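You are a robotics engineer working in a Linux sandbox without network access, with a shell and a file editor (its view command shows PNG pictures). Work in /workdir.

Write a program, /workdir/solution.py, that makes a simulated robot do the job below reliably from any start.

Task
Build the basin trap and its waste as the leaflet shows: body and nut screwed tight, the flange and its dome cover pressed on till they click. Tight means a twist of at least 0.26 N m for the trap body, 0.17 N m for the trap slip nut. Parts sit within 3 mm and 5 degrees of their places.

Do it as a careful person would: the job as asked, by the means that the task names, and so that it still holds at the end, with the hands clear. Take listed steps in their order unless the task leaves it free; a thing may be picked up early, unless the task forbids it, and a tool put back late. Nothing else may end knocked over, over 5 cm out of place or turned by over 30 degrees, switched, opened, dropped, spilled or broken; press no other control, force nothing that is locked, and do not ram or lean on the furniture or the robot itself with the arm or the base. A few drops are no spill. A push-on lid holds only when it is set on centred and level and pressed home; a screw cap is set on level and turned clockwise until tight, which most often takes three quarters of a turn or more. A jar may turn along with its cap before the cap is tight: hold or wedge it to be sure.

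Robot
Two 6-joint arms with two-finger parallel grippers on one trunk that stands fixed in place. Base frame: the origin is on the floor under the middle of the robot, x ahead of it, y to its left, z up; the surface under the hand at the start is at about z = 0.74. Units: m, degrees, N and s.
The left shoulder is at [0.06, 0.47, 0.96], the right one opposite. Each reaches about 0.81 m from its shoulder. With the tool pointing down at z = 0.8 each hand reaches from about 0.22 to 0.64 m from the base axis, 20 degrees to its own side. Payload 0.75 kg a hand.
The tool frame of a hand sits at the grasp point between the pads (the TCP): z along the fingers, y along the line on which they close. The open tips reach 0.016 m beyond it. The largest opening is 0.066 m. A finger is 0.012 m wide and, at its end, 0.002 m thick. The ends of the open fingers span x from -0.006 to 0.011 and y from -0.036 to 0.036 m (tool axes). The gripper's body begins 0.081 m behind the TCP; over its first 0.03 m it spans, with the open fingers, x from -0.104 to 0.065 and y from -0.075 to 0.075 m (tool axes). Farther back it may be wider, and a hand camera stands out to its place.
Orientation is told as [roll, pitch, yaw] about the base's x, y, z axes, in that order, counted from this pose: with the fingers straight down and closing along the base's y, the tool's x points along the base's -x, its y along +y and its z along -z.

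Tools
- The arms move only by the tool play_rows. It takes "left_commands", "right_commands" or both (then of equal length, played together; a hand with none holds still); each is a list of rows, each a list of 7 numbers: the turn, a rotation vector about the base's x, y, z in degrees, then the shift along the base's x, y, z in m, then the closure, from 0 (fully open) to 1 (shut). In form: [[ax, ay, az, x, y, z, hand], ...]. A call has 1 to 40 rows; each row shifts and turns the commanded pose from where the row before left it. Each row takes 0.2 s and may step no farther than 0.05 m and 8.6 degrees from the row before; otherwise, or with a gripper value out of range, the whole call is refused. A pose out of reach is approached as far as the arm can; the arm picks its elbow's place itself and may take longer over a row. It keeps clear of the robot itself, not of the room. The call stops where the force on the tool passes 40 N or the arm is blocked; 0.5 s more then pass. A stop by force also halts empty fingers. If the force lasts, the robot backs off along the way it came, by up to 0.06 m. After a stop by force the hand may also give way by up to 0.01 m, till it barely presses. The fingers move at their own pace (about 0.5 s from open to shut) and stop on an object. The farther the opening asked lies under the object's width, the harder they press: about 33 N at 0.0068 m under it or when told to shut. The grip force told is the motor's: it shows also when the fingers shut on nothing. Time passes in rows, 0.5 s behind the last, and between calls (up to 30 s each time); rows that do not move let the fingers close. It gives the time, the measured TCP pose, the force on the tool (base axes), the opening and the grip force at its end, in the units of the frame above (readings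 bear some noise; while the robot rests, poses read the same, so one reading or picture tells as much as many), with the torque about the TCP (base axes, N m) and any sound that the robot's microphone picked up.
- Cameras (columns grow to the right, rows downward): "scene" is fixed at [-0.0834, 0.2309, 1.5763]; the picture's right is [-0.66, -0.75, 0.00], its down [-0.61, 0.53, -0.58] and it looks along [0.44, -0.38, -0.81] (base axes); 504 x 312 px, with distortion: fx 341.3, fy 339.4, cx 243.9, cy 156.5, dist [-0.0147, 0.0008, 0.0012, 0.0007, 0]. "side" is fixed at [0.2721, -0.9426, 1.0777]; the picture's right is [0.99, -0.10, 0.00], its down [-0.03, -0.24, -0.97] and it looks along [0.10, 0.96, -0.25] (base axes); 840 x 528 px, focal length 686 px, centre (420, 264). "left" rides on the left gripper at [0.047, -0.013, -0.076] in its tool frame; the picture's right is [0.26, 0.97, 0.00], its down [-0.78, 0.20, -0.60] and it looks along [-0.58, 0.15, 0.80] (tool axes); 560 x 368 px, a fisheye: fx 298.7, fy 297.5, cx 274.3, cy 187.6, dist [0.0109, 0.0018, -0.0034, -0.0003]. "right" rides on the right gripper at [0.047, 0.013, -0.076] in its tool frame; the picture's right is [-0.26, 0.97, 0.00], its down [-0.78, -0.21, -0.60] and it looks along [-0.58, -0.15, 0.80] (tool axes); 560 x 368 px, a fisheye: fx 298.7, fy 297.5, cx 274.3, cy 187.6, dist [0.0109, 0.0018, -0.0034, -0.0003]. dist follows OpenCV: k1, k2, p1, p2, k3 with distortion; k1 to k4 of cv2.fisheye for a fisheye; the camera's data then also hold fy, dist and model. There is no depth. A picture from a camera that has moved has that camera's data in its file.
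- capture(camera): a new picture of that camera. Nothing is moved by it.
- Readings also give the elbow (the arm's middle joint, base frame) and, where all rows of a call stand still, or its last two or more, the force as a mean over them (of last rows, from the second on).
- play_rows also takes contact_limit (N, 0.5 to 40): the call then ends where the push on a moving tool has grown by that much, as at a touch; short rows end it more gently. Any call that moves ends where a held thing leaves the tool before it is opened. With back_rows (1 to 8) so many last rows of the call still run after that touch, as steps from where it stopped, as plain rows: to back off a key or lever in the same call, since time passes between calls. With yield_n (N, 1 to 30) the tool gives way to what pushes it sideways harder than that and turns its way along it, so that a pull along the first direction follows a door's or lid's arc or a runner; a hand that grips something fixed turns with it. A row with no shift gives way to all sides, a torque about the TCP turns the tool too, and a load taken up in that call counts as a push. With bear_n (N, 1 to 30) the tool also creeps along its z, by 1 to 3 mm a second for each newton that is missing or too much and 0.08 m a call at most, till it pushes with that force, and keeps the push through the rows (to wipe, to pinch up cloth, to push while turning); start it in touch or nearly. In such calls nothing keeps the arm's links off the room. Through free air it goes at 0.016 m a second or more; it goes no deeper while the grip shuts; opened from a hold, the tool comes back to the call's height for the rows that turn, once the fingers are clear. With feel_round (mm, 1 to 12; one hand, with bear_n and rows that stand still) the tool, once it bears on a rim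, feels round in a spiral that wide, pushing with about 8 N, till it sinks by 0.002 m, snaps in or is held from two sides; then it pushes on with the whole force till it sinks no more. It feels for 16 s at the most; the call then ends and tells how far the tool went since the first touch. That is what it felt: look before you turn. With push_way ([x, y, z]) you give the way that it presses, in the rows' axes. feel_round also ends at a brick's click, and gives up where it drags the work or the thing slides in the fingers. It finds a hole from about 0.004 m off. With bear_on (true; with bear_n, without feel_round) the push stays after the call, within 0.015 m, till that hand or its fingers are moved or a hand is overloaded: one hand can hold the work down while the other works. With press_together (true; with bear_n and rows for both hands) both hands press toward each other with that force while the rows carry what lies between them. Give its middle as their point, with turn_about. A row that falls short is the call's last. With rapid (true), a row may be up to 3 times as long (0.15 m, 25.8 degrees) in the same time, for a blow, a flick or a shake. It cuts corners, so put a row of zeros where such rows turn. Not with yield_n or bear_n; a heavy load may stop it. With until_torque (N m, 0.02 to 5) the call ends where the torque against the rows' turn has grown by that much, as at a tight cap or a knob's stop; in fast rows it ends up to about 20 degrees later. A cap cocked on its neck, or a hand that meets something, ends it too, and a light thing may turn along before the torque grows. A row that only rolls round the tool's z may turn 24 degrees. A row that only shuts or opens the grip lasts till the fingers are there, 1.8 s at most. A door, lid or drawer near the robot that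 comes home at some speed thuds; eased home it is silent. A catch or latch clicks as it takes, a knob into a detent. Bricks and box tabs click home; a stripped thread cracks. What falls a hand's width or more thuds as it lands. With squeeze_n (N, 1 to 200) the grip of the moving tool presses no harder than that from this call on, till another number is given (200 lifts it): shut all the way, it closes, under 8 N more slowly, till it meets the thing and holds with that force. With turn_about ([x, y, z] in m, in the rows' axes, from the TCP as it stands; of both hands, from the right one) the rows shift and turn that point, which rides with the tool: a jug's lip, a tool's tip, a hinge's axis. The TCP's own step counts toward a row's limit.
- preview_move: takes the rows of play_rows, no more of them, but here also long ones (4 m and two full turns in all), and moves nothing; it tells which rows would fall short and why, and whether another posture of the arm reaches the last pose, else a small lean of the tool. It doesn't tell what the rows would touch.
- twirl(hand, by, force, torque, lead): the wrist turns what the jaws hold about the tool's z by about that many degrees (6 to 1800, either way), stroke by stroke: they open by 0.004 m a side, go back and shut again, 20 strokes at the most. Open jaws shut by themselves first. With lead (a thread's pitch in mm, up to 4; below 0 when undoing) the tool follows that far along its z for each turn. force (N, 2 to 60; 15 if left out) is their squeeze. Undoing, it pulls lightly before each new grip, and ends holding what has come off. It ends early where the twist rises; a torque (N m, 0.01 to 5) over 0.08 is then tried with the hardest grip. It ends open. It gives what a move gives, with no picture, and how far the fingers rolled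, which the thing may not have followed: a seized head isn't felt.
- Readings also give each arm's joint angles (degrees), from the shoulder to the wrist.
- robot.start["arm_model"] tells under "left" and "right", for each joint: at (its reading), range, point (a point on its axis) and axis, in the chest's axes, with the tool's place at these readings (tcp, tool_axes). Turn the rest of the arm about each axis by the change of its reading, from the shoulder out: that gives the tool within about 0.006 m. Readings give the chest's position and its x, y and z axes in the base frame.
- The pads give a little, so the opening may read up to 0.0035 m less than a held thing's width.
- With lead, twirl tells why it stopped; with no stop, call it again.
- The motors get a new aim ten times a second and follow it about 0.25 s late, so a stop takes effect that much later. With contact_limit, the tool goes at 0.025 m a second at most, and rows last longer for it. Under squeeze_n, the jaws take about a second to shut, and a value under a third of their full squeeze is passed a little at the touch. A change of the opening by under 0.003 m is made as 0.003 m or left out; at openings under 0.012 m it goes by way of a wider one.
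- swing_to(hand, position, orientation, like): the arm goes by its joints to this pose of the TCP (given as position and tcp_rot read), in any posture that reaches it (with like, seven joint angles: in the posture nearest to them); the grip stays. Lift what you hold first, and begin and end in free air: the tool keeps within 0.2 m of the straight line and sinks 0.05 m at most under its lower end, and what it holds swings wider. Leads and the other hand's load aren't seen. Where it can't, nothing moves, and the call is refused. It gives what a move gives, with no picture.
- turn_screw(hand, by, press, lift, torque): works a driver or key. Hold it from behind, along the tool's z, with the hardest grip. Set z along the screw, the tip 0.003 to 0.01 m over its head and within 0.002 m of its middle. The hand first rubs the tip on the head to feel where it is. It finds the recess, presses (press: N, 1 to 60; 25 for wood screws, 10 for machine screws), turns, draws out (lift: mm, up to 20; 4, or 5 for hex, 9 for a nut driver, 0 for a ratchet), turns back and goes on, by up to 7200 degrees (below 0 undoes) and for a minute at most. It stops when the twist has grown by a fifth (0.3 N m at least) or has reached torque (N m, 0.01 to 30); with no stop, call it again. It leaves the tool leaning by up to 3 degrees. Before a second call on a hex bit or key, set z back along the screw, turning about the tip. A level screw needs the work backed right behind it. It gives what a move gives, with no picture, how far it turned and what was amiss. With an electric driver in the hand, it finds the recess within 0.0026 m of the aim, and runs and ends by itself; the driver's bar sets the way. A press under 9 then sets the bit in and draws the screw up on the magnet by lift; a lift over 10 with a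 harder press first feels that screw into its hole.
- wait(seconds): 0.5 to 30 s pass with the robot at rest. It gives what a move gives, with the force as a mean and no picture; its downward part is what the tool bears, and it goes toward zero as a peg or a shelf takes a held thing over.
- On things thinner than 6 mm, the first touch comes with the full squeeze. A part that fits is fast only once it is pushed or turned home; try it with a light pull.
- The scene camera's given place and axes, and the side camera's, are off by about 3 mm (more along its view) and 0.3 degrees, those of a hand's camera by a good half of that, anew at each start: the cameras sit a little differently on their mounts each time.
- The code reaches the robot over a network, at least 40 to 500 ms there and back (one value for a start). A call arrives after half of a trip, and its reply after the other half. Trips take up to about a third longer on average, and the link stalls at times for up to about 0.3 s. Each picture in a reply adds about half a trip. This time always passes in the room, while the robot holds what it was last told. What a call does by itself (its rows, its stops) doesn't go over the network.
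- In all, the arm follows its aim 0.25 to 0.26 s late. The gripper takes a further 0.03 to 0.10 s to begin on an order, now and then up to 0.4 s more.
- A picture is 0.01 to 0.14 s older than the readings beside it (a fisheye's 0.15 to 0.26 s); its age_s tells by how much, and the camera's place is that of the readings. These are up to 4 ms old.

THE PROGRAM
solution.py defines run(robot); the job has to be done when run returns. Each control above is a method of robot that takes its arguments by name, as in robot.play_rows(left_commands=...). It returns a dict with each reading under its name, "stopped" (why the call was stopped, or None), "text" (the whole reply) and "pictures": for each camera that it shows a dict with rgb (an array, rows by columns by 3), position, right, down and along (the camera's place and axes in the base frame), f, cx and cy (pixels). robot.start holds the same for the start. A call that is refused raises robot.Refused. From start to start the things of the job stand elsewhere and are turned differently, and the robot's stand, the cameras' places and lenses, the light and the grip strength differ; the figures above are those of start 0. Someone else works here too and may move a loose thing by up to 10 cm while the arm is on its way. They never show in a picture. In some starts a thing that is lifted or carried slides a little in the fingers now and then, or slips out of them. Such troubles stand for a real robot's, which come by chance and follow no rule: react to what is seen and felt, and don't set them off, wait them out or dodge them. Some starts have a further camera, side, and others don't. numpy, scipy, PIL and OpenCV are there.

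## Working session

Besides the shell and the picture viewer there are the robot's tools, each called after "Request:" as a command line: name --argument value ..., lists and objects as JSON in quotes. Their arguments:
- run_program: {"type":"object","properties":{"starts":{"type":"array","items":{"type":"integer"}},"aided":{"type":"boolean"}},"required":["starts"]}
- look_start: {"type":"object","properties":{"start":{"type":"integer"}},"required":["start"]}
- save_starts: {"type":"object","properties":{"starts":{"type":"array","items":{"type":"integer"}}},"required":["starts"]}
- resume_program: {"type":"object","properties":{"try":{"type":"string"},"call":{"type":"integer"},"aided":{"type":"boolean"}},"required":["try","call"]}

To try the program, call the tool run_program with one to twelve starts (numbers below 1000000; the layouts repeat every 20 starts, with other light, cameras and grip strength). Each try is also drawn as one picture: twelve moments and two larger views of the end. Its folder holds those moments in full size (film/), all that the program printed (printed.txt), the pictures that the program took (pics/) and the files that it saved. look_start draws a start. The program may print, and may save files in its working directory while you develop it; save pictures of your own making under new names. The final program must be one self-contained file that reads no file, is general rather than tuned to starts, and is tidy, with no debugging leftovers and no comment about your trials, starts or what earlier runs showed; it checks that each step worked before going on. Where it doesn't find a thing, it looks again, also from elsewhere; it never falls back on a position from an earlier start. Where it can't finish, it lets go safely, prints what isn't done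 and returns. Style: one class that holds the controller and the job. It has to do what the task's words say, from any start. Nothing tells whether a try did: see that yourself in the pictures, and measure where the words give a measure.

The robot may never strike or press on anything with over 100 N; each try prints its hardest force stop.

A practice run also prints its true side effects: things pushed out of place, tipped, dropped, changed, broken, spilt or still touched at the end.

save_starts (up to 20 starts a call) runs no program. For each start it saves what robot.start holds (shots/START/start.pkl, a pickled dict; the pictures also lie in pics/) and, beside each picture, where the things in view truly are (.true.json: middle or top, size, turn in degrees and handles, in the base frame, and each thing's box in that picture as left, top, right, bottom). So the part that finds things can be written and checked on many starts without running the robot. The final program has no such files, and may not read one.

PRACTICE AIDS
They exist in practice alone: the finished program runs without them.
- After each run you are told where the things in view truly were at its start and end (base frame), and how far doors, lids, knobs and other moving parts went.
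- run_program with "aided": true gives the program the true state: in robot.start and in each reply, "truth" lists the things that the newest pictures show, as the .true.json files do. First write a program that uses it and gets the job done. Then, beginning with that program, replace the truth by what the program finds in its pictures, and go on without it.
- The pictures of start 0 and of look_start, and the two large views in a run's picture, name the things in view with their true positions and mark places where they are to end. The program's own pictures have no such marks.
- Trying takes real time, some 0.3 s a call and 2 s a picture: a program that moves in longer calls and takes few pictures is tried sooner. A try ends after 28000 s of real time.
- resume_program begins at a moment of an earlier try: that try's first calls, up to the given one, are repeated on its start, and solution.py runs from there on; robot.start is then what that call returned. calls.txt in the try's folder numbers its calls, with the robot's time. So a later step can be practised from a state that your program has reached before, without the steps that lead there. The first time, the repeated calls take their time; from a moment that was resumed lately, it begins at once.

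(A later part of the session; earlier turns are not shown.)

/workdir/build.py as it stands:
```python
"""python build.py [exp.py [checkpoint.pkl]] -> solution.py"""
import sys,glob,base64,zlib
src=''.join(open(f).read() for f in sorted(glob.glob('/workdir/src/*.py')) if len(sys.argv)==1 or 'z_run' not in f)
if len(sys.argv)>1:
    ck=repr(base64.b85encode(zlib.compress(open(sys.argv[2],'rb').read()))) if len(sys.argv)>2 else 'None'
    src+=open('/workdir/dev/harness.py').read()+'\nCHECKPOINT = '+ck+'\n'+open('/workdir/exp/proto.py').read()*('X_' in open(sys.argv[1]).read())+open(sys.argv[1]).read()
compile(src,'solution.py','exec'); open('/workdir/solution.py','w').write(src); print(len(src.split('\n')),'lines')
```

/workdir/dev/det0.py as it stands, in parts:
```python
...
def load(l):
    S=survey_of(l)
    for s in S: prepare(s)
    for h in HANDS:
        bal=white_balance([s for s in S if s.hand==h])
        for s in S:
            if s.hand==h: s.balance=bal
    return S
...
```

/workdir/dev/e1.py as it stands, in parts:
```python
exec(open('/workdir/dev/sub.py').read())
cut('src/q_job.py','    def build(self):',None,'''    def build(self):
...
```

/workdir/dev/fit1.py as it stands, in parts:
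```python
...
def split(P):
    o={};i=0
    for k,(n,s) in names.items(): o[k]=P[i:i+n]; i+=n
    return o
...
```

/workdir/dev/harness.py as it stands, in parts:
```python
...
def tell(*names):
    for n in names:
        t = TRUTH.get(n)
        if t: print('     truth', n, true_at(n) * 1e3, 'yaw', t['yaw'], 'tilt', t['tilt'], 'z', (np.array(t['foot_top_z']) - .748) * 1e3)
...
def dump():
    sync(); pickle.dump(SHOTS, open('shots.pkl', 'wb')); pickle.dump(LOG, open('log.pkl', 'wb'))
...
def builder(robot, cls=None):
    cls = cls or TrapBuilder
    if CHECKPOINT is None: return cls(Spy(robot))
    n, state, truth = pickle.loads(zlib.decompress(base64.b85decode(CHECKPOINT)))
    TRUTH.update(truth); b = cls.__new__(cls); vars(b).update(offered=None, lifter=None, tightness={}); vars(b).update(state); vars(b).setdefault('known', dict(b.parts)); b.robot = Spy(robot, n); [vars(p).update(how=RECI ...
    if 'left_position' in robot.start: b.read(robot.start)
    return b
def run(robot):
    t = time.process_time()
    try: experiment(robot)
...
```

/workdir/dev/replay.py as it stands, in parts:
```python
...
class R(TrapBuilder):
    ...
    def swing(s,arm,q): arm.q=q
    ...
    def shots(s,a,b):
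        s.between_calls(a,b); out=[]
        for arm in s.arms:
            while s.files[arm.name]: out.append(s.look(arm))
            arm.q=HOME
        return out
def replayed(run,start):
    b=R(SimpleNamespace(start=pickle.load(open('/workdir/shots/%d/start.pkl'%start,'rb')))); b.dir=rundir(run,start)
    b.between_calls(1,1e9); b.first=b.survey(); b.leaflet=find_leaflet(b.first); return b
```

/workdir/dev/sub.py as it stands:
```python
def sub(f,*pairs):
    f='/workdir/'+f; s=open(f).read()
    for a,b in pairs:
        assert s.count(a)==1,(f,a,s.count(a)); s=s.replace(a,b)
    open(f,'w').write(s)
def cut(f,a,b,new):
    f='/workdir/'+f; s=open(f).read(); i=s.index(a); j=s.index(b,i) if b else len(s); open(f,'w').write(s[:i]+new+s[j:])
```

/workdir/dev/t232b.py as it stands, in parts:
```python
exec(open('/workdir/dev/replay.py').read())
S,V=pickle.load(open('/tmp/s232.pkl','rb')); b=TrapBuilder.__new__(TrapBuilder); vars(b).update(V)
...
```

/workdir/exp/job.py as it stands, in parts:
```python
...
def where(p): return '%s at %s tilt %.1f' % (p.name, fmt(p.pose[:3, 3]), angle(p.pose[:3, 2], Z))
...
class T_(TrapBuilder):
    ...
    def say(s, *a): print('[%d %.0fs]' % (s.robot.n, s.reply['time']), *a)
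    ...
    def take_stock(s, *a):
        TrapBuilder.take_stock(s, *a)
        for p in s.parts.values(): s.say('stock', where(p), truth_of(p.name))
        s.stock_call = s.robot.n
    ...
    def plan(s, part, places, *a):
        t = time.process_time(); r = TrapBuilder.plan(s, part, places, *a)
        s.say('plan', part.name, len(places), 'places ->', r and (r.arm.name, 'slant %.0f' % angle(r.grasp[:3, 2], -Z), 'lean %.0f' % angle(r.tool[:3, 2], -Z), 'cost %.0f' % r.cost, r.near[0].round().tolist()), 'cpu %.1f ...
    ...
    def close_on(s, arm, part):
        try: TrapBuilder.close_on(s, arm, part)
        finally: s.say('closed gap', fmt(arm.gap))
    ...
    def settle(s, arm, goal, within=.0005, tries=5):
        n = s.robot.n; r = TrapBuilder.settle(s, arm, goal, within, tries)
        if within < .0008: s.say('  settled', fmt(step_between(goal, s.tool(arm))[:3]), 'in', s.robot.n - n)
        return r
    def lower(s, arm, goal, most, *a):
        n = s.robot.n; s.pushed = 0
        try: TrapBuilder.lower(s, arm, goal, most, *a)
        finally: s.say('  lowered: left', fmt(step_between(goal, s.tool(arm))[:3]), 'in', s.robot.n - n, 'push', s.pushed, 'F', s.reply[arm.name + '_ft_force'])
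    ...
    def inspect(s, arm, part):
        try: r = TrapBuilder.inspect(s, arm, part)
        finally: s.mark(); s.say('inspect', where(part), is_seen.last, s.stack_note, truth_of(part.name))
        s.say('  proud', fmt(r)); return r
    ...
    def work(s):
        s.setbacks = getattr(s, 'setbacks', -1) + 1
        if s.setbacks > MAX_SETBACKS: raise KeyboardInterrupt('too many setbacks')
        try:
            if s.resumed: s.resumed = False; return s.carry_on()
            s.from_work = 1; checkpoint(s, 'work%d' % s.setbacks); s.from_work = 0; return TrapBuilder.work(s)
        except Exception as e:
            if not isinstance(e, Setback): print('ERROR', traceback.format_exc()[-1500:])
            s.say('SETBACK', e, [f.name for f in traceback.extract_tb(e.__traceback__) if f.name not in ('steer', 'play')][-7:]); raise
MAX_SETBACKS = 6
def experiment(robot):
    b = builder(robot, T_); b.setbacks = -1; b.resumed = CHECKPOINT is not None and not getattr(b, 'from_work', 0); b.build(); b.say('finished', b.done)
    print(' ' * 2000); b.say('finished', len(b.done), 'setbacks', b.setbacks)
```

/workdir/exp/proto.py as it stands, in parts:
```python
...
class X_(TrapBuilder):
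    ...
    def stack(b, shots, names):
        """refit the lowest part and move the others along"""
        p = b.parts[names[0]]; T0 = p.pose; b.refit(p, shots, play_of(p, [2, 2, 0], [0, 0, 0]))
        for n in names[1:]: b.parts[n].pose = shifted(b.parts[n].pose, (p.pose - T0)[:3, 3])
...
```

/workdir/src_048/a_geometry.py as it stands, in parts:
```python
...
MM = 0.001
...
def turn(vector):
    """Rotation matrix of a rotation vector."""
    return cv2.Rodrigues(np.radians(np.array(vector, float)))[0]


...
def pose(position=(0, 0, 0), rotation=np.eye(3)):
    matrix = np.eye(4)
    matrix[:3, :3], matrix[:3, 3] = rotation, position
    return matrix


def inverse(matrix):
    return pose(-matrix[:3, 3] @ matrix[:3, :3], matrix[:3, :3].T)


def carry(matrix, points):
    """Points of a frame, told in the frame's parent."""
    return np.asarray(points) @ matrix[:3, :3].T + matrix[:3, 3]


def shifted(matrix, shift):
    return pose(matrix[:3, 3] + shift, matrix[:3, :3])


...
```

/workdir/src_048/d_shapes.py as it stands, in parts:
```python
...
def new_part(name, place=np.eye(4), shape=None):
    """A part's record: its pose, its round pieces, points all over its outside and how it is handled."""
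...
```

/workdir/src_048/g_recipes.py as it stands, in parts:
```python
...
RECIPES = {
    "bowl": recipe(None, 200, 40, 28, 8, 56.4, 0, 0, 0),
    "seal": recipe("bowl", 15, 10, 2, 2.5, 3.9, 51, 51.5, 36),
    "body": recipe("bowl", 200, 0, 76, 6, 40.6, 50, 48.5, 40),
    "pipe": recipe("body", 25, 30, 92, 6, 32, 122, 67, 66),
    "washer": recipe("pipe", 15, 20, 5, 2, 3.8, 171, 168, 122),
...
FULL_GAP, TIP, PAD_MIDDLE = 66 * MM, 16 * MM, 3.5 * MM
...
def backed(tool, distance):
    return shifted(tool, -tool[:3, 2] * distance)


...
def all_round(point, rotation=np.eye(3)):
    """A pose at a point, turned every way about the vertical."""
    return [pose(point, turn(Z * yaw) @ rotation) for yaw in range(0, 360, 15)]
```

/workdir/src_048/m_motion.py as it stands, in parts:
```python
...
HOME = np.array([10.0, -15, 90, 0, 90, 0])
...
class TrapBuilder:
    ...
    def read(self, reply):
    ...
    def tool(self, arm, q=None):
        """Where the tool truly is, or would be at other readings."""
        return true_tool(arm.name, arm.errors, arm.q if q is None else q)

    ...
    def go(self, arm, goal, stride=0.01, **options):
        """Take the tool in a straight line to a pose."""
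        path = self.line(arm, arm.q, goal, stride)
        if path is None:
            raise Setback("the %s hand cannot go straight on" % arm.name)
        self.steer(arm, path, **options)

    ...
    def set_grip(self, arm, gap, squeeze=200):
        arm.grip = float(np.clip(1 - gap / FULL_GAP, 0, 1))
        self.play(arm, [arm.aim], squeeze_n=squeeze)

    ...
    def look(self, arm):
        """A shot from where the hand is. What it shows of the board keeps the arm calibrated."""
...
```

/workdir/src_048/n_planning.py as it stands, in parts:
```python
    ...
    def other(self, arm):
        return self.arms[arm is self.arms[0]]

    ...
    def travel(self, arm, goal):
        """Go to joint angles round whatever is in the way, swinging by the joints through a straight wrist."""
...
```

View /workdir/v/b.png

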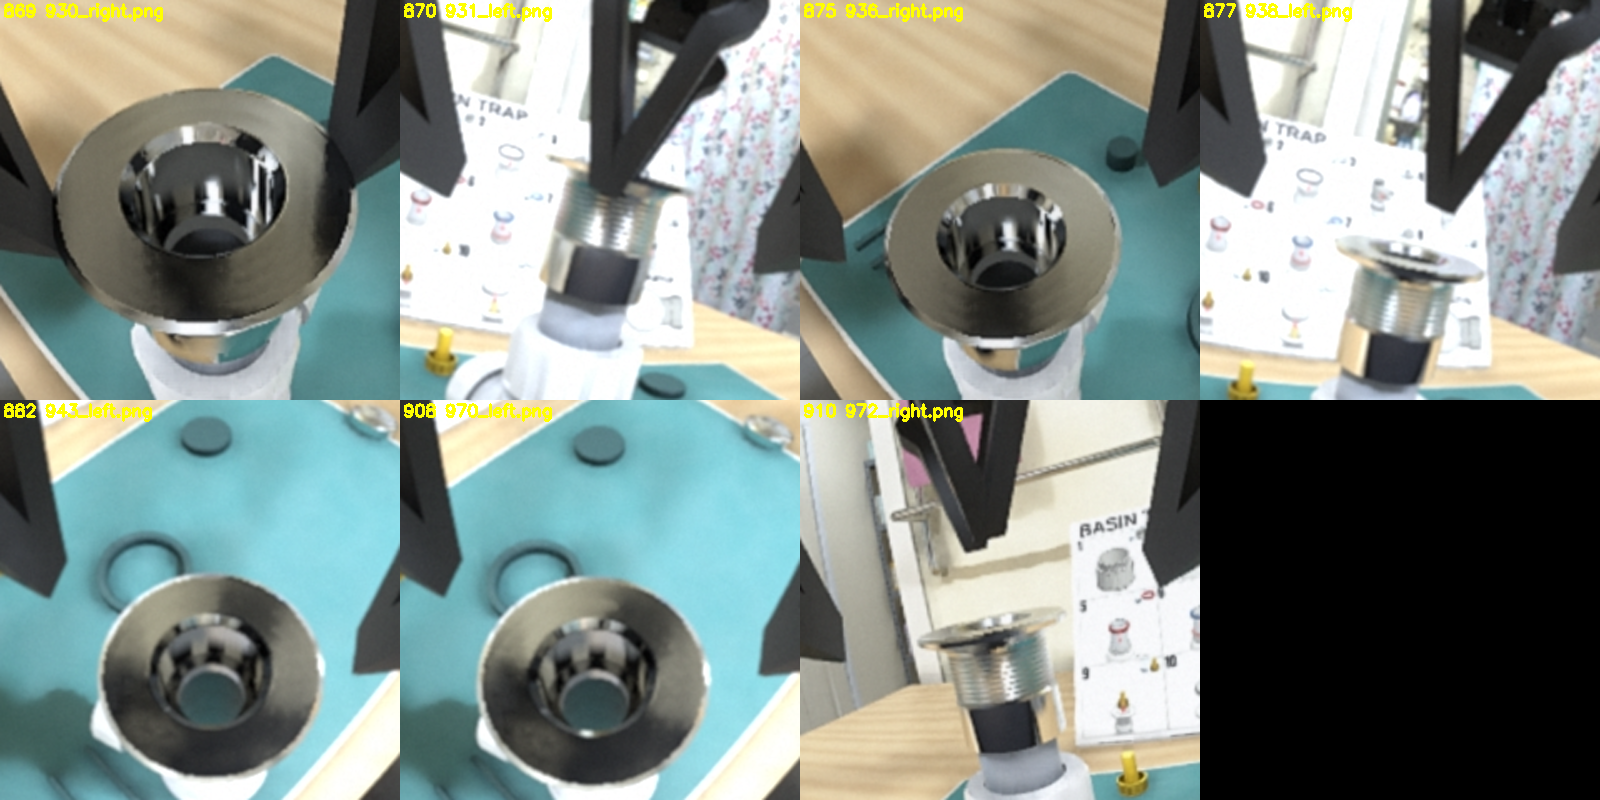

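View /workdir/v/a.png

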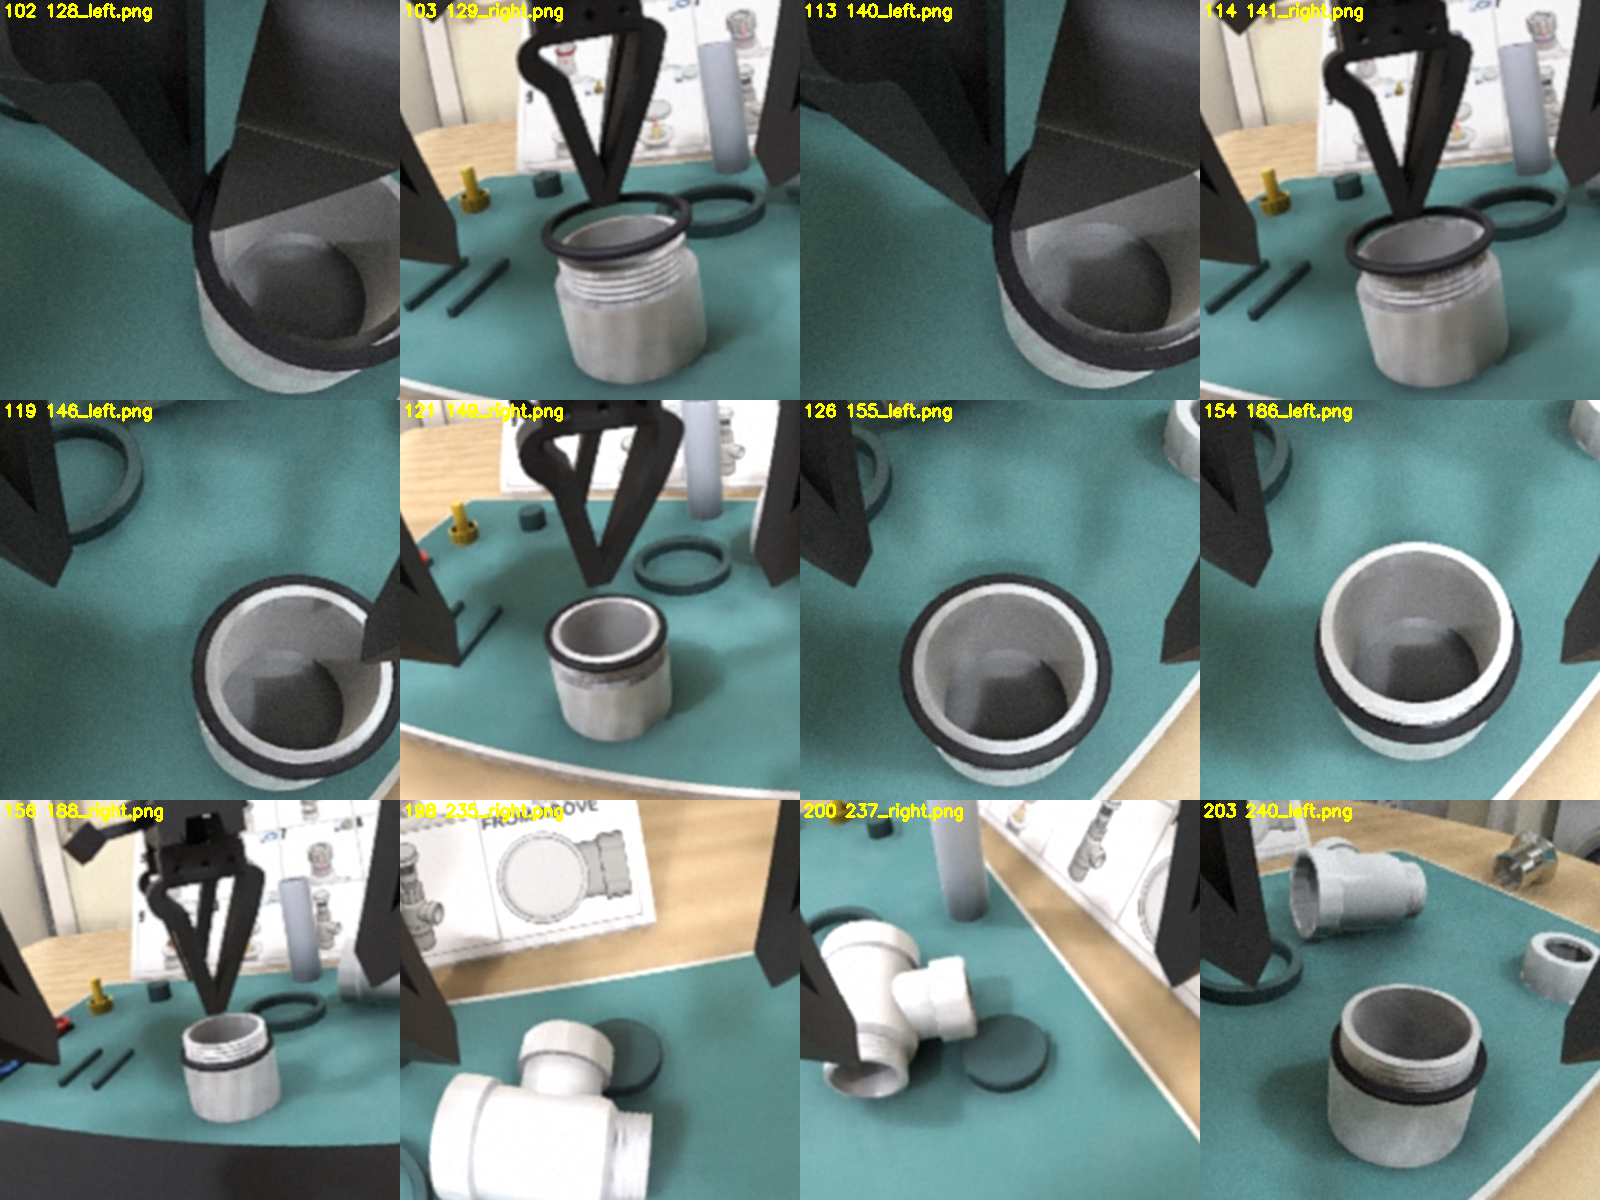

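```bash
cd /workdir && python - <<'E'
import glob,re
for part,nxt in (('flange','=== STEP basket'),('dome','finished')):
  print(part)
  for f in sorted(glob.glob('/workdir/runs/04[1236]_*/printed.txt'))+sorted(glob.glob('/workdir/runs/03[6-9]_*/printed.txt')):
        t=open(f).read()
        m=re.search(r'=== STEP %s(.*?)%s'%(part,nxt),t,re.S)
        if not m: continue
        L=m.group(1).split('\n'); out=[]; 
        for a,b in zip(L,L[1:]):
            if 'SOUND' in b: out.append('SNAP' if 'snap' in b else 'thud')
            if 'lowered' in b: out.append('L'+b.split('left')[1].split(']')[0].split(',')[-1]+' p'+b.split('push')[1].split('F')[0].strip()+' F'+b.split(',')[-1].strip(' ]'))
            if 'proud' in b: out.append('proud'+b.split('proud')[1]+(' true'+a.split(' z ')[-1] if 'true' in a else ''))
        print(f[14:26],' | '.join(out[-7:]))
E
```

```text
flange
041_start43/ L 0.3 p0.0 F2.2 | proud 1.8 true[156.0, 202.0] | SNAP | L 6.3 p21.0 F19.8
041_start46/ L -0.4 p0.0 F-1.0 | proud 1.7 true[156.0, 202.0] | SNAP | L 5.1 p21.0 F18.1
041_start48/ L 0.3 p0.0 F1.2 | proud 1.5 true[156.0, 202.0] | SNAP | L 5.6 p21.0 F21.0
041_start49/ L -0.1 p0.0 F-2.8 | proud 0.3 true[155.0, 201.0] | L 5.2 p36.0 F28.0 | proud 0.4 true[155.0, 201.0] | L 5.5 p36.0 F2.5 | proud -0.3 true[155.0, 201.0]
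041_start52/ L 0.2 p0.0 F-1.5 | proud 0.9 true[156.0, 202.0] | SNAP | L 5.3 p15.0 F16.2
041_start55/ L -1.7 p9.0 F-0.5 | proud 1.7 true[156.0, 202.0] | SNAP | L 5.0 p12.0 F10.1
041_start64/ L 11.8 p9.0 F9.7 | L 13.9 p9.0 F3.6 | L 8.9 p9.0 F4.3 | proud 2.8 true[156.0, 202.0] | SNAP | L 5.2 p12.0 F15.3
042_start68/ L -0.8 p9.0 F5.0 | proud 1.6 true[156.0, 202.0] | SNAP | L 5.3 p15.0 F9.9
042_start70/ L 0.5 p6.0 F7.3 | proud 1.7 true[156.0, 202.0] | SNAP | L 5.7 p18.0 F15.8
042_start71/ L -0.9 p0.0 F-0.2 | proud 1.8 true[156.0, 202.0] | SNAP | L 4.8 p18.0 F13.3
042_start73/ L -0.3 p9.0 F7.3 | proud 1.9 true[156.0, 202.0] | SNAP | L 5.0 p15.0 F11.6
042_start77/ L 0.5 p3.0 F5.6 | proud 2.0 true[156.0, 202.0] | SNAP | L 5.7 p15.0 F15.6
042_start78/ L 1.0 p9.0 F5.2 | proud 1.7 true[156.0, 202.0] | SNAP | L 5.6 p18.0 F14.0
042_start79/ L 0.5 p3.0 F0.4 | proud 1.7 true[156.0, 202.0] | SNAP | L 5.7 p12.0 F5.5
046_start104 L -0.5 p0.0 F3.6 | proud 1.7 true[156.0, 202.0] | SNAP | L 5.3 p24.0 F23.4
046_start105 L 0.1 p6.0 F1.1 | proud 1.8 true[156.0, 202.0] | SNAP | L 5.4 p15.0 F8.5
046_start106 L 0.3 p3.0 F2.6 | proud 1.5 true[156.0, 202.0] | SNAP | L 5.3 p15.0 F15.9
046_start114 L 0.3 p0.0 F0.4 | proud 1.7 true[156.0, 202.0] | SNAP | L 5.1 p12.0 F14.4
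046_start117 thud | L -1.2 p0.0 F0.4 | proud 2.1 true[156.0, 202.0] | SNAP | L 5.4 p12.0 F6.4
036_start42/ L 0.2 p3.0 F1.1 | proud 1.7 true[156.0, 202.0] | SNAP | L 5.9 p18.0 F18.4 | proud 0.5 true[155.0, 201.0]
036_start44/ L 15.3 p9.0 F14.0 | L 12.8 p9.0 F12.1 | L 0.5 p0.0 F-0.1 | proud 1.3 true[156.0, 202.0] | SNAP | L 5.4 p15.0 F10.3 | proud -0.7 true[155.0, 201.0]
036_start54/ proud 2.3 true[155.0, 201.0] | L 6.8 p0 F1.5 | proud 6.2 true[155.0, 201.0] | L 8.9 p0 F-2.0 | proud 2.2 true[155.0, 201.0] | L 5.6 p0 F-0.7 | proud 1.6 true[155.0, 201.0]
036_start60/ L 0.4 p0.0 F0.1 | L -0.5 p0.0 F-1.2 | L 0.6 p0.0 F-0.2 | proud 1.8 true[156.0, 202.0] | SNAP | L 5.2 p12.0 F12.4 | proud 0.6 true[155.0, 201.0]
038_start45/ L 1.3 p9.0 F5.2 | proud 1.0 true[156.0, 202.0] | SNAP | L 5.5 p12.0 F9.2
dome
041_start43/ SNAP | L -0.0 p9.0 F7.8
041_start46/ L 1.1 p9.0 F2.2 | proud 2.4 true[208.0, 223.0] | SNAP | L 5.9 p9.0 F12.1
041_start48/ SNAP | L 0.5 p3.0 F4.2
041_start49/ L 0.6 p9.0 F2.7 | proud 2.3 true[208.0, 223.0] | SNAP | L 5.9 p15.0 F16.2
041_start52/ L 0.9 p9.0 F6.7 | proud 2.8 true[208.0, 223.0] | SNAP | L 5.4 p9.0 F7.9
041_start55/ 
041_start64/ L 0.8 p9.0 F10.3 | proud 2.6 true[208.0, 223.0] | SNAP | L 4.9 p15.0 F14.7
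042_start68/ L 1.1 p9.0 F3.1 | proud 3.0 true[208.0, 223.0] | SNAP | L 6.1 p18.0 F18.2
042_start70/ SNAP | L 0.5 p9.0 F3.0
042_start71/ L -0.0 p6.0 F6.0 | proud 3.7 true[208.0, 223.0] | SNAP | L 5.5 p9.0 F12.1
042_start73/ L 1.7 p9.0 F5.4 | proud 2.3 true[208.0, 223.0] | SNAP | L 4.7 p12.0 F7.9
042_start77/ L 2.1 p9.0 F7.3 | proud 4.1 true[208.0, 223.0] | SNAP | L 6.5 p9.0 F8.7
042_start78/ L 1.2 p9.0 F5.9 | proud 3.2 true[208.0, 223.0] | SNAP | L 5.2 p9.0 F5.7
042_start79/ L 0.0 p9.0 F11.8 | proud 3.1 true[208.0, 223.0] | SNAP | L 5.2 p15.0 F15.8
046_start104 L 0.4 p3.0 F0.9 | proud 3.1 true[208.0, 223.0] | SNAP | L 5.6 p9.0 F11.4
046_start105 L 0.3 p9.0 F9.1 | proud 2.7 true[208.0, 223.0] | SNAP | L 5.2 p15.0 F6.5
046_start106 L 1.3 p9.0 F8.6 | proud 2.3 true[208.0, 223.0] | SNAP | L 6.4 p3.0 F3.8
046_start114 L 0.5 p6.0 F5.4 | proud 2.6 true[208.0, 223.0] | SNAP | L 4.8 p15.0 F11.4
036_start42/ L 0.5 p6.0 F6.6 | proud 2.7 true[208.0, 223.0] | SNAP | L 5.5 p9.0 F11.1 | proud 1.3 true[207.0, 222.0]
036_start44/ L 0.1 p9.0 F9.8 | proud 3.5 true[208.0, 223.0] | SNAP | L 5.6 p6.0 F7.6 | proud 1.3 true[207.0, 222.0]
036_start54/ L 7.5 p9.0 F10.6 | L 9.3 p9.0 F6.7 | L 1.4 p9.0 F4.4 | proud 3.0 true[208.0, 223.0] | SNAP | L 5.5 p12.0 F12.6 | proud 1.5 true[207.0, 222.0]
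036_start60/ L -0.4 p0.0 F5.4 | L -0.4 p0.0 F3.9 | L 0.5 p3.0 F-0.6 | proud 0.9 true[208.0, 223.0] | SNAP | L 4.9 p12.0 F10.1 | proud 0.6 true[207.0, 222.0]
038_start45/ L 1.0 p9.0 F12.9 | proud 2.7 true[208.0, 223.0] | SNAP | L 6.4 p9.0 F13.4
```

```bash
cd /workdir && for r in 041_start49 036_start54; do awk '/=== STEP flange/{p=1} /=== STEP basket/{p=0} p' runs/$r/printed.txt | cut -c1-220 | tail -32; echo; done
```

```text
[1099 1767s] === STEP flange
[1101 1783s] plan flange 24 places -> ('right', 'slant 10', 'lean 10', 'cost 4', [22.0, 42.0, 78.0, 1.0, 50.0, -6.0]) cpu 0.3
[1104 1788s] refit flange at [117.9, -245.3, -0.0] tilt 0.0 moved [-0.2, 0.1, 0.0] (0.16, True)  | true mid [118.0, -246.0, 23.0] tilt 0 z [0.0, 46.0]
[1106 1791s] refit flange at [117.8, -245.0, -0.0] tilt 0.0 moved [-0.1, 0.4, -0.0] (0.149, True)  | true mid [118.0, -246.0, 23.0] tilt 0 z [0.0, 46.0]
[1108 1794s]   settled [0.4, 0.1, 0.7] in 1
[1110 1797s] closed gap 56.3
[1112 1798s] hold flange change [1.9, 0.6, -1.3] [-0.6  1.6  0. ] agree 0.18 gap 56.3
[1113 1803s] brought to [-97.8, 54.8, 157.0] q [61. 34. 55. -1. 79. -3.]
[1117 1811s] hold flange change [-0.2, -0.7, 0.2] [ 0.9 -0.2  0. ] agree 0.18 gap 56.3
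[1117 1811s] sight: off axis [2.5, -1.1] z 186.9 tilt [-1.3  0.3] base tilt [0. 0.] stack moved [-0.8, 0.2] agree 0.18
[1121 1815s] hold flange change [0.1, -0.3, -0.3] [-0.  -0.1 -0. ] agree 0.19 gap 56.3
[1121 1815s] sight: off axis [2.0, 0.3] z 175.9 tilt [-0.4  0. ] base tilt [0. 0.] stack moved [-0.1, 0.1] agree 0.18
[1126 1824s]   dipped in 4 off [0.8, 0.6, 1.4] F [1.9, 3.2, 2.1]
[1129 1830s]   lowered: left [0.3, -0.4, -0.1] in 3 push 0.0 F [-0.6, -2.2, -2.8]
[1131 1830s] hold flange change [0.9, 0.1, -0.2] [-0.2  1.3  0. ] agree 0.18 gap 56.3
[1131 1830s] sight: off axis [-0.5, -2.3] z 157.0 tilt [0.8 1.2] base tilt [0. 0.] stack moved [0.1, 0.3] agree 0.18
[1138 1837s] inspect flange at [-98.3, 55.4, 155.2] tilt 0.6 (0.167, True) stack moved [-0.0, -0.1] agree 0.14  | true mid [-98.0, 54.0, 178.0] tilt 0 z [155.0, 201.0]
[1138 1837s]   proud 0.3
[1154 1877s]   dipped in 8 off [-0.3, -0.2, 0.3] F [-1.0, 2.4, -0.7]
[1167 1903s]   lowered: left [-0.7, 0.3, 5.2] in 13 push 36.0 F [1.5, -2.1, 28.0]
[1173 1914s] inspect flange at [-98.3, 55.9, 155.2] tilt 0.9 (0.152, True) stack moved [-0.6, 0.1] agree 0.11  | true mid [-99.0, 54.0, 178.0] tilt 0 z [155.0, 201.0]
[1173 1914s]   proud 0.4
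[1187 1950s]   dipped in 7 off [-0.7, 0.2, 0.3] F [-1.5, 2.7, 0.5]
[1200 1975s]   lowered: left [-0.3, -0.6, 5.5] in 13 push 36.0 F [-0.6, 2.0, 2.5]
[1206 1984s] inspect flange at [-97.6, 55.3, 154.4] tilt 1.7 (0.173, True) stack moved [0.5, -0.3] agree 0.13  | true mid [-98.0, 53.0, 178.0] tilt 0 z [155.0, 201.0]
[1206 1984s]   proud -0.3
checkpoint 10_basket call 1206

[1225 2790s] doubts [[-124.8, -259.8, 23.7]] found 9
[1230 2816s] doubts [[-133.8, -475.8, 13.6]] found 9
[1230 2816s] stock bowl at [-123.1, -21.4, -0.1] tilt 0.0  | true mid [-123.0, -21.0, 25.0] tilt 0 z [0.0, 50.0]
[1230 2816s] stock seal at [-122.4, -21.5, 36.0] tilt 0.0  | true mid [-122.0, -21.0, 38.0] tilt 0 z [36.0, 40.0]
[1230 2816s] stock body at [-124.4, -22.4, 40.6] tilt 1.2  | true mid [-133.0, -13.0, 81.0] tilt 0 z [40.0, 122.0]
[1230 2816s] stock pipe at [-126.5, -20.7, 65.8] tilt 0.9  | true mid [-123.0, -21.0, 118.0] tilt 0 z [66.0, 171.0]
[1230 2816s] stock washer at [-124.4, -21.4, 122.0] tilt 0.0  | true mid [-122.0, -21.0, 125.0] tilt 0 z [122.0, 129.0]
[1230 2816s] stock ring at [-124.9, -20.7, 129.0] tilt 0.0  | true mid [-122.0, -21.0, 130.0] tilt 0 z [129.0, 132.0]
[1230 2816s] stock nut at [-124.2, -21.2, 112.0] tilt 0.0  | true mid [-123.0, -21.0, 124.0] tilt 0 z [112.0, 136.0]
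[1230 2816s] stock basket at [68.5, 101.6, 0.0] tilt 0.0  | true mid [68.0, 102.0, 19.0] tilt 0 z [0.0, 38.0]
[1230 2816s] stock dome at [-118.1, -275.7, -2.2] tilt 13.0  | true mid [-119.0, -277.0, 5.0] tilt 13 z [-10.0, 20.0]
checkpoint 11_flange call 1230
[1230 2816s] === STEP flange
[1230 2816s] SETBACK the flange is not to be seen ['work', 'work', 'carry_on', 'build_in', 'build_in']
Setback: the flange is not to be seen
checkpoint work4 call 1230
[1255 2892s] doubts [] found 10
[1255 2892s] stock bowl at [-123.4, -20.3, -0.1] tilt 0.0  | true mid [-123.0, -21.0, 25.0] tilt 0 z [0.0, 50.0]
[1255 2892s] stock seal at [-122.7, -20.2, 36.0] tilt 0.0  | true mid [-122.0, -21.0, 38.0] tilt 0 z [36.0, 40.0]
[1255 2892s] stock body at [-124.3, -21.6, 40.6] tilt 1.2  | true mid [-133.0, -13.0, 81.0] tilt 0 z [40.0, 122.0]
[1255 2892s] stock pipe at [-126.8, -20.5, 65.8] tilt 0.9  | true mid [-123.0, -21.0, 118.0] tilt 0 z [66.0, 171.0]
[1255 2892s] stock washer at [-124.7, -20.7, 122.0] tilt 0.0  | true mid [-122.0, -21.0, 125.0] tilt 0 z [122.0, 129.0]
[1255 2892s] stock ring at [-125.3, -20.1, 129.0] tilt 0.0  | true mid [-122.0, -21.0, 130.0] tilt 0 z [129.0, 132.0]
[1255 2892s] stock nut at [-124.5, -20.4, 112.0] tilt 0.0  | true mid [-123.0, -21.0, 124.0] tilt 0 z [112.0, 136.0]
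[1255 2892s] stock flange at [-126.4, -17.9, 153.2] tilt 4.2  | true mid [-123.0, -21.0, 178.0] tilt 0 z [155.0, 201.0]
[1255 2892s] stock basket at [67.6, 102.4, 0.0] tilt 0.0  | true mid [68.0, 102.0, 19.0] tilt 0 z [0.0, 38.0]
[1255 2892s] stock dome at [-118.7, -275.7, -2.0] tilt 13.5  | true mid [-119.0, -277.0, 5.0] tilt 13 z [-10.0, 20.0]
checkpoint 12_flange call 1255
[1255 2892s] === STEP flange
[1258 2906s] inspect flange at [-123.4, -18.2, 156.4] tilt 0.9 (0.172, True) stack moved [2.2, -0.8] agree 0.12  | true mid [-123.0, -21.0, 178.0] tilt 0 z [155.0, 201.0]
[1258 2906s]   proud 1.6
checkpoint 13_basket call 1258
```

```bash
cd /workdir && python - <<'E'
import pickle,re,collections,glob
L=pickle.load(open('runs/041_start49/log.pkl','rb'))
for name,kw,r,n in L:
    if 1126<=n<=1136 and 'text' in r:
        print(n,name,{k:v for k,v in kw.items() if 'commands' not in k},r['time'],r['right_position'],r['right_ft_force'],r['right_finger_gap'],'|',[l for l in r['text'].split('\n') if not re.match(r'(left|right|chest|time)',l)][:3])
print([k for k in L[5][2]])
# all kinds of lines in replies
C=collections.Counter()
for f in glob.glob('runs/04[126]_*/log.pkl'):
    for name,kw,r,n in pickle.load(open(f,'rb')):
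        for l in r.get('text','').split('\n'):
            if not re.match(r'(left_|right_|chest|time)',l): C[re.sub(r'-?\d+(\.\d+)?','N',l)[:150]]+=1
for k,v in C.most_common(30): print(v,k)
E
grep -n "SOUND\|=== STEP flange\|lowered\|SETBACK" runs/036_start54/printed.txt | sed -n '/STEP flange/,$p' | cut -c1-170 | head -30
```

```text
1126 play_rows {} 1823.9 [0.3287, 0.0206, 0.9721] [1.9, 3.2, 2.1] 0.0563 | []
1127 play_rows {} 1825.9 [0.3283, 0.0194, 0.966] [-1.0, -2.6, -1.9] 0.0563 | []
1128 play_rows {} 1828.1 [0.3284, 0.0197, 0.9601] [0.2, -0.2, -0.9] 0.0563 | []
1129 play_rows {} 1830.0 [0.3282, 0.0196, 0.9566] [-0.6, -2.2, -2.8] 0.0563 | []
1132 play_rows {} 1831.7 [0.3282, 0.0197, 0.9569] [0.1, -0.4, -1.2] 0.0563 | []
1133 play_rows {'squeeze_n': 200} 1832.7 [0.3282, 0.0197, 0.957] [0.3, 0.4, -1.1] 0.0661 | []
1134 play_rows {} 1834.5 [0.3257, 0.0143, 0.9845] [0.0, -0.5, -1.6] 0.0661 | []
1135 play_rows {'squeeze_n': 200} 1835.2 [0.3257, 0.0144, 0.9847] [-0.6, -1.2, -2.2] 0.0661 | []
['stopped', 'text', 'time', 'left_position', 'left_tcp_rot', 'left_ft_force', 'left_torque', 'left_finger_gap', 'left_grasp_force', 'left_joint angles', 'left_elbow', 'right_position', 'right_tcp_rot', 'right_ft_force', 'right_torque', 'right_finger_gap', 'right_grasp_force', 'right_joint angles', 'right_elbow', "left joints allow a turn about the tool's z of", 'chest position', 'chest axes']
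12308 left joints allow a turn about the tool's z of: [N, N]
10349 right joints allow a turn about the tool's z of: [N, N]
5678 
137 stops so far: N, the hardest at N N
35 heard: snap
13 heard: thud
3 stopped in row N (left hand): the held thing left the tool; the commanded pose is now the measured one
2 stopped in row N (right hand): the held thing left the tool; the commanded pose is now the measured one
1 stopped in row N (left hand): the force on the tool passed its limit at N N (the readings are from after the stop); the commanded pose is now the meas
309:[984 2263s] === STEP flange
322:[1025 2353s]   lowered: left [1.4, 0.1, 0.0] in 3 push 0.0 F [0.8, 0.5, 2.1]
328:[1040 2377s]   lowered: left [0.5, 0.5, 0.5] in 3 push 0.0 F [2.0, 3.1, 0.9]
334:[1059 2409s]   lowered: left [0.9, 0.2, 0.2] in 3 push 0.0 F [-0.4, -1.4, -2.6]
340:[1077 2439s]   lowered: left [0.8, -0.0, -0.3] in 2 push 0.0 F [4.8, 4.5, 4.7]
346:[1098 2474s]   lowered: left [-0.6, 0.6, -2.7] in 4 push 3.0 F [1.3, 2.6, -0.3]
352:   [1131] SOUND ['heard: snap']
353:[1131 2545s]   lowered: left [0.1, -0.7, 5.1] in 5 push 12.0 F [0.5, 0.9, 13.3]
357:[1156 2605s]   lowered: left [-0.1, -0.5, 6.8] in 0 push 0 F [4.1, 4.0, 1.5]
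361:[1177 2656s]   lowered: left [-0.0, -0.2, 8.9] in 0 push 0 F [-2.2, -3.7, -2.0]
365:[1194 2705s]   lowered: left [0.3, 1.3, 5.6] in 0 push 0 F [-0.7, 0.8, -0.7]
366:[1197 2710s] SETBACK the flange would not go home ['work', 'work', 'carry_on', 'build_in', 'build_in', 'seat']
381:[1230 2816s] === STEP flange
382:[1230 2816s] SETBACK the flange is not to be seen ['work', 'work', 'carry_on', 'build_in', 'build_in']
397:[1255 2892s] === STEP flange
414:[1300 2997s]   lowered: left [-0.7, 0.2, -0.7] in 6 push 3.0 F [-2.7, 2.8, -1.1]
433:[1342 3086s]   lowered: left [-0.5, 0.2, 9.5] in 4 push 9.0 F [4.1, 3.9, 12.6]
439:[1358 3112s]   lowered: left [0.4, -0.1, 7.5] in 5 push 9.0 F [0.5, 1.6, 10.6]
445:[1371 3133s]   lowered: left [0.0, -0.6, 9.3] in 4 push 9.0 F [-2.2, -2.8, 6.7]
451:[1392 3169s]   lowered: left [-0.3, 0.5, 1.4] in 7 push 9.0 F [-1.7, -1.1, 4.4]
457:   [1415] SOUND ['heard: snap']
458:[1415 3229s]   lowered: left [0.5, 0.1, 5.5] in 5 push 12.0 F [-0.3, 0.6, 12.6]
```

```bash
cd /workdir && cat > dev/mkck.py <<'E'
"""mkck.py RUN START CALL NDONE OFFERED boardx boardy boardyaw bowlx bowly -> v/ck_START.pkl : a state to resume a final-build run from (hands at home)"""
import sys; A=sys.argv[1:]; sys.argv=sys.argv[:1]
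exec(open('/workdir/dev/replay.py').read())
run,start,call,ndone=map(int,A[:4]); offered=A[4]; bx,by,byaw,x,y=map(float,A[5:])
b=replayed(run,start); b.shots(30,75)
c=carry(inverse(pose([bx,by,.748],turn(Z*(byaw+90)))),[x,y,.748])*[1,1,0]
b.done=list(RECIPES)[:ndone]; b.step=list(RECIPES)[ndone]; b.offered=None if offered=='-' else offered
b.stack=[new_part(n,pose(c+Z*RECIPES[n].seat)) for n in b.done]; b.parts={p.name:p for p in b.stack}; b.site=c
V={k:v for k,v in vars(b).items() if k not in('robot','reply','first','files','dir')}; V['from_work']=1; V['rehome']=1
pickle.dump((call,V,{}),open('/workdir/v/ck_%d.pkl'%start,'wb')); print(c)
E
python - <<'E'
exec(open('/workdir/dev/sub.py').read())
sub('/workdir/dev/harness.py',("    if 'left_position' in robot.start: b.read(robot.start)\n","    if 'left_position' in robot.start: b.read(robot.start)\n    if vars(b).pop('rehome', 0):\n        print('home off', [(a.q - HOME).round() for a in b.arms]); [b.swing(a, HOME) for a in b.arms]\n"))
j=open('/workdir/exp/job.py').read().split('def experiment')[0]
open('/workdir/exp/pull.py','w').write(j+'''
def experiment(robot):
    b = builder(robot, T_); b.take_stock()
    f = b.parts['flange']; b.say('on stack', f is b.stack[-1], where(f))
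    b.stack = [p for p in b.stack if p is not f]
    tell('bowl', 'pipe', 'flange')
    take = b.plan(f, [(0, place) for place in all_round(f.pose[:3, 3])], 20, 0.03); arm = take.arm
    b.travel(arm, take.near[1]); b.set_grip(arm, FULL_GAP); b.inspect(arm, f)
    b.settle(arm, backed(f.pose @ take.grasp, 0.012), MM, 2); b.settle(arm, f.pose @ take.grasp, 0.7 * MM, 4); b.close_on(arm, f)
    for k in range(4):
        b.go(arm, shifted(b.tool(arm), Z * 0.003), free=False); b.look(b.other(arm)); b.say('F', b.reply[arm.name + '_ft_force']); tell('bowl', 'pipe', 'flange')
    b.lower(arm, shifted(b.tool(arm), -Z * 0.014), 24); b.look(b.other(arm)); tell('bowl', 'pipe', 'flange')
''')
E
OMP_NUM_THREADS=1 python dev/mkck.py 49 229 913 7 flange .429 -.033 -87 .315 .026 && python build.py exp/pull.py v/ck_229.pkl
```

```text
[-0.11  0.06  0.  ]Traceback (most recent call last):
  File "<stdin>", line 2, in <module>
  File "<string>", line 2, in sub
FileNotFoundError: [Errno 2] No such file or directory: '/workdir//workdir/dev/harness.py'
Traceback (most recent call last):
  File "/workdir/build.py", line 6, in <module>
    src+=open('/workdir/dev/harness.py').read()+'\nCHECKPOINT = '+ck+'\n'+open('/workdir/exp/proto.py').read()*('X_' in open(sys.argv[1]).read())+open(sys.argv[1]).read()
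                                                                                                                        ~~~~^^^^^^^^^^^^^
FileNotFoundError: [Errno 2] No such file or directory: 'exp/pull.py'
```

Request:
resume_program --try "049_start229" --call 913 --aided true

```text
start 229: the program crashed; ended at 1635 s after 0 calls; force stops 1, the hardest at 41 N; side effects: none; picture: runs/051_start229/film.png
truly, at the start (base frame, m): trap bowl middle [0.414, -0.083, 0.773], turned 151.0 degrees; large trap seal middle [0.347, 0.092, 0.757], turned -87.0 degrees; trap inlet pipe middle [0.63, 0.261, 0.755], turned 114.0 degrees; trap cone washer middle [0.406, 0.191, 0.758], turned -87.0 degrees; trap slip ring middle [0.327, 0.186, 0.756], turned -87.0 degrees; hair catcher basket middle [0.54, 0.047, 0.767], turned -60.0 degrees; trap body middle [0.502, -0.187, 0.776], turned 15.0 degrees; trap slip nut middle [0.308, -0.268, 0.76], turned -61.0 degrees; basin waste flange middle [0.56, -0.271, 0.771], turned 14.0 degrees; waste dome cover middle [0.439, -0.302, 0.755], turned -2.0 degrees; teal work board middle [0.429, -0.033, 0.753], turned -87.0 degrees
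truly, at the end (base frame, m): trap bowl middle [0.315, 0.026, 0.773], turned 144.0 degrees; large trap seal middle [0.315, 0.026, 0.786], turned -73.0 degrees; trap inlet pipe middle [0.315, 0.027, 0.866], turned -128.0 degrees; trap cone washer middle [0.315, 0.026, 0.873], turned -106.0 degrees; trap slip ring middle [0.315, 0.026, 0.878], turned -128.0 degrees; hair catcher basket middle [0.54, 0.047, 0.767], turned -60.0 degrees; trap body middle [0.327, 0.031, 0.829], turned 22.0 degrees; trap slip nut middle [0.315, 0.026, 0.872], turned -156.0 degrees; basin waste flange middle [0.316, 0.026, 0.926], turned 52.0 degrees; waste dome cover middle [0.439, -0.303, 0.754], turned -2.0 degrees
Traceback (most recent call last):
  File "solution.py", line 2064, in run
    builder = TrapBuilder(robot)
  File "solution.py", line 992, in __init__
    start = robot.start["pictures"][arm.name]
            ~~~~~~~~~~~~~~~~~~~~~~~^^^^^^^^^^
KeyError: 'left'
```

```bash
cd /workdir && python - <<'E'
exec(open('/workdir/dev/sub.py').read())
if 'rehome' not in open('dev/harness.py').read():
    sub('dev/harness.py',("    if 'left_position' in robot.start: b.read(robot.start)\n","    if 'left_position' in robot.start: b.read(robot.start)\n    if vars(b).pop('rehome', 0):\n        print('home off', [(a.q - HOME).round() for a in b.arms]); [b.swing(a, HOME) for a in b.arms]\n"))
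j=open('/workdir/exp/job.py').read().split('def experiment')[0]
open('/workdir/exp/pull.py','w').write(j+'''
def experiment(robot):
    b = builder(robot, T_); b.take_stock()
    f = b.parts['flange']; b.say('on stack', f is b.stack[-1], where(f))
    b.stack = [p for p in b.stack if p is not f]
    tell('bowl', 'pipe', 'flange')
    take = b.plan(f, [(0, place) for place in all_round(f.pose[:3, 3])], 20, 0.03); arm = take.arm
    b.travel(arm, take.near[1]); b.set_grip(arm, FULL_GAP); b.inspect(arm, f)
    b.settle(arm, backed(f.pose @ take.grasp, 0.012), MM, 2); b.settle(arm, f.pose @ take.grasp, 0.7 * MM, 4); b.close_on(arm, f)
    for k in range(4):
        b.go(arm, shifted(b.tool(arm), Z * 0.003), free=False); b.look(b.other(arm)); b.say('F', b.reply[arm.name + '_ft_force']); tell('bowl', 'pipe', 'flange')
    b.lower(arm, shifted(b.tool(arm), -Z * 0.014), 24); b.look(b.other(arm)); tell('bowl', 'pipe', 'flange')
''')
E
ls -la v/ck_229.pkl && python build.py exp/pull.py v/ck_229.pkl && grep -c rehome solution.py
```

```text
-rw-r--r-- 1 agent agent 44782 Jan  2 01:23 v/ck_229.pkl
2375 lines
1
```

Request:
resume_program --try "049_start229" --call 913 --aided true

```text
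start 229: the program ran to its end; ended at 1779 s after 48 calls; force stops 0; side effects: none; picture: runs/052_start229/film.png
truly, at the start (base frame, m): trap bowl middle [0.414, -0.083, 0.773], turned 151.0 degrees; large trap seal middle [0.347, 0.092, 0.757], turned -87.0 degrees; trap inlet pipe middle [0.63, 0.261, 0.755], turned 114.0 degrees; trap cone washer middle [0.406, 0.191, 0.758], turned -87.0 degrees; trap slip ring middle [0.327, 0.186, 0.756], turned -87.0 degrees; hair catcher basket middle [0.54, 0.047, 0.767], turned -60.0 degrees; trap body middle [0.502, -0.187, 0.776], turned 15.0 degrees; trap slip nut middle [0.308, -0.268, 0.76], turned -61.0 degrees; basin waste flange middle [0.56, -0.271, 0.771], turned 14.0 degrees; waste dome cover middle [0.439, -0.302, 0.755], turned -2.0 degrees; teal work board middle [0.429, -0.033, 0.753], turned -87.0 degrees
truly, at the end (base frame, m): trap bowl middle [0.341, 0.107, 0.783], turned 150.0 degrees; large trap seal middle [0.348, 0.118, 0.783], turned -19.0 degrees; trap inlet pipe middle [0.391, 0.188, 0.779], turned 145.0 degrees; hair catcher basket middle [0.54, 0.047, 0.767], turned -60.0 degrees; trap body middle [0.382, 0.147, 0.778], turned -33.0 degrees; trap slip nut middle [0.394, 0.191, 0.78], turned 147.0 degrees; basin waste flange middle [0.486, 0.195, 0.772], turned 95.0 degrees; waste dome cover middle [0.439, -0.303, 0.754], turned -2.0 degrees
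  | true mid [115.0, 74.0, 19.0] tilt 0 z [0.0, 38.0]
[961 1779s] stock dome at [-4.4, -269.8, -1.3] tilt 15.3  | true mid [-4.0, -270.0, 6.0] tilt 16 z [-9.0, 21.0]
Traceback (most recent call last):
  File "solution.py", line 2122, in run
    try: experiment(robot)
         ~~~~~~~~~~^^^^^^^
  File "solution.py", line 2366, in experiment
    f = b.parts['flange']; b.say('on stack', f is b.stack[-1], where(f))
        ~~~~~~~^^^^^^^^^^
KeyError: 'flange'

                                                                                                                                                                                                                                                                                                                                                                                                                                                                                                                                                                                                                                                                                                                                                                                                                                                                                                                                                                                                                                                                                                                                                                                                                                                                                                                                                                                                                                                                                                                                                                                                                                                                                                                                                                                                                                                                                                                                                                            
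lange']; b.say('on stack', f is b.stack[-1], where(f))
        ~~~~~~~^^^^^^^^^^
KeyError: 'flange'

cpu 21.6 MB 384 calls 49 pictures 18
```

```bash
cd /workdir && cut -c1-200 runs/052_start229/printed.txt | head -20; sed -n '908,918p' runs/052_start229/calls.txt
```

```text
home off [array([-0., -0.,  1.,  0., -0., -0.]), array([-0., -1.,  0.,  0., -1., -0.])]
[943 1708s] doubts [[-185.2, -78.4, 16.2]] found 10
[953 1751s] doubts [[-185.2, -70.2, 17.3]] found 9
[961 1779s] stock bowl at [-108.0, 63.3, 0.0] tilt 0.0  | true mid [-81.0, 144.0, 35.0] tilt 92 z [-5.0, 76.0]
[961 1779s] stock seal at [-108.0, 63.3, 36.0] tilt 0.0  | true mid [-73.0, 155.0, 35.0] tilt 92 z [2.0, 67.0]
[961 1779s] stock body at [-108.0, 63.3, 40.0] tilt 0.0  | true mid [-38.0, 182.0, 30.0] tilt 92 z [-9.0, 69.0]
[961 1779s] stock pipe at [-108.0, 63.3, 66.0] tilt 0.0  | true mid [-26.0, 223.0, 31.0] tilt 88 z [6.0, 56.0]
[961 1779s] stock washer at [-108.0, 63.3, 122.0] tilt 0.0 
[961 1779s] stock ring at [-108.0, 63.3, 129.0] tilt 0.0  | true mid [-111.0, 65.0, 130.0] tilt 0 z [129.0, 132.0]
[961 1779s] stock nut at [-108.0, 63.3, 112.0] tilt 0.0  | true mid [-23.0, 226.0, 32.0] tilt 92 z [0.0, 63.0]
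[961 1779s] stock basket at [115.1, 74.0, 0.1] tilt 0.0  | true mid [115.0, 74.0, 19.0] tilt 0 z [0.0, 38.0]
[961 1779s] stock dome at [-4.4, -269.8, -1.3] tilt 15.3  | true mid [-4.0, -270.0, 6.0] tilt 16 z [-9.0, 21.0]
Traceback (most recent call last):
  File "solution.py", line 2122, in run
    try: experiment(robot)
         ~~~~~~~~~~^^^^^^^
  File "solution.py", line 2366, in experiment
    f = b.parts['flange']; b.say('on stack', f is b.stack[-1], where(f))
        ~~~~~~~^^^^^^^^^^
KeyError: 'flange'
908 1612.3 s capture
909 1619.9 s play_rows
910 1620.0 s capture
911 1627.0 s play_rows
912 1627.8 s swing_to
913 1634.9 s play_rows
914 1635.7 s swing_to
915 1636.5 s swing_to
916 1641.0 s play_rows
917 1641.1 s capture
918 1645.3 s play_rows
```

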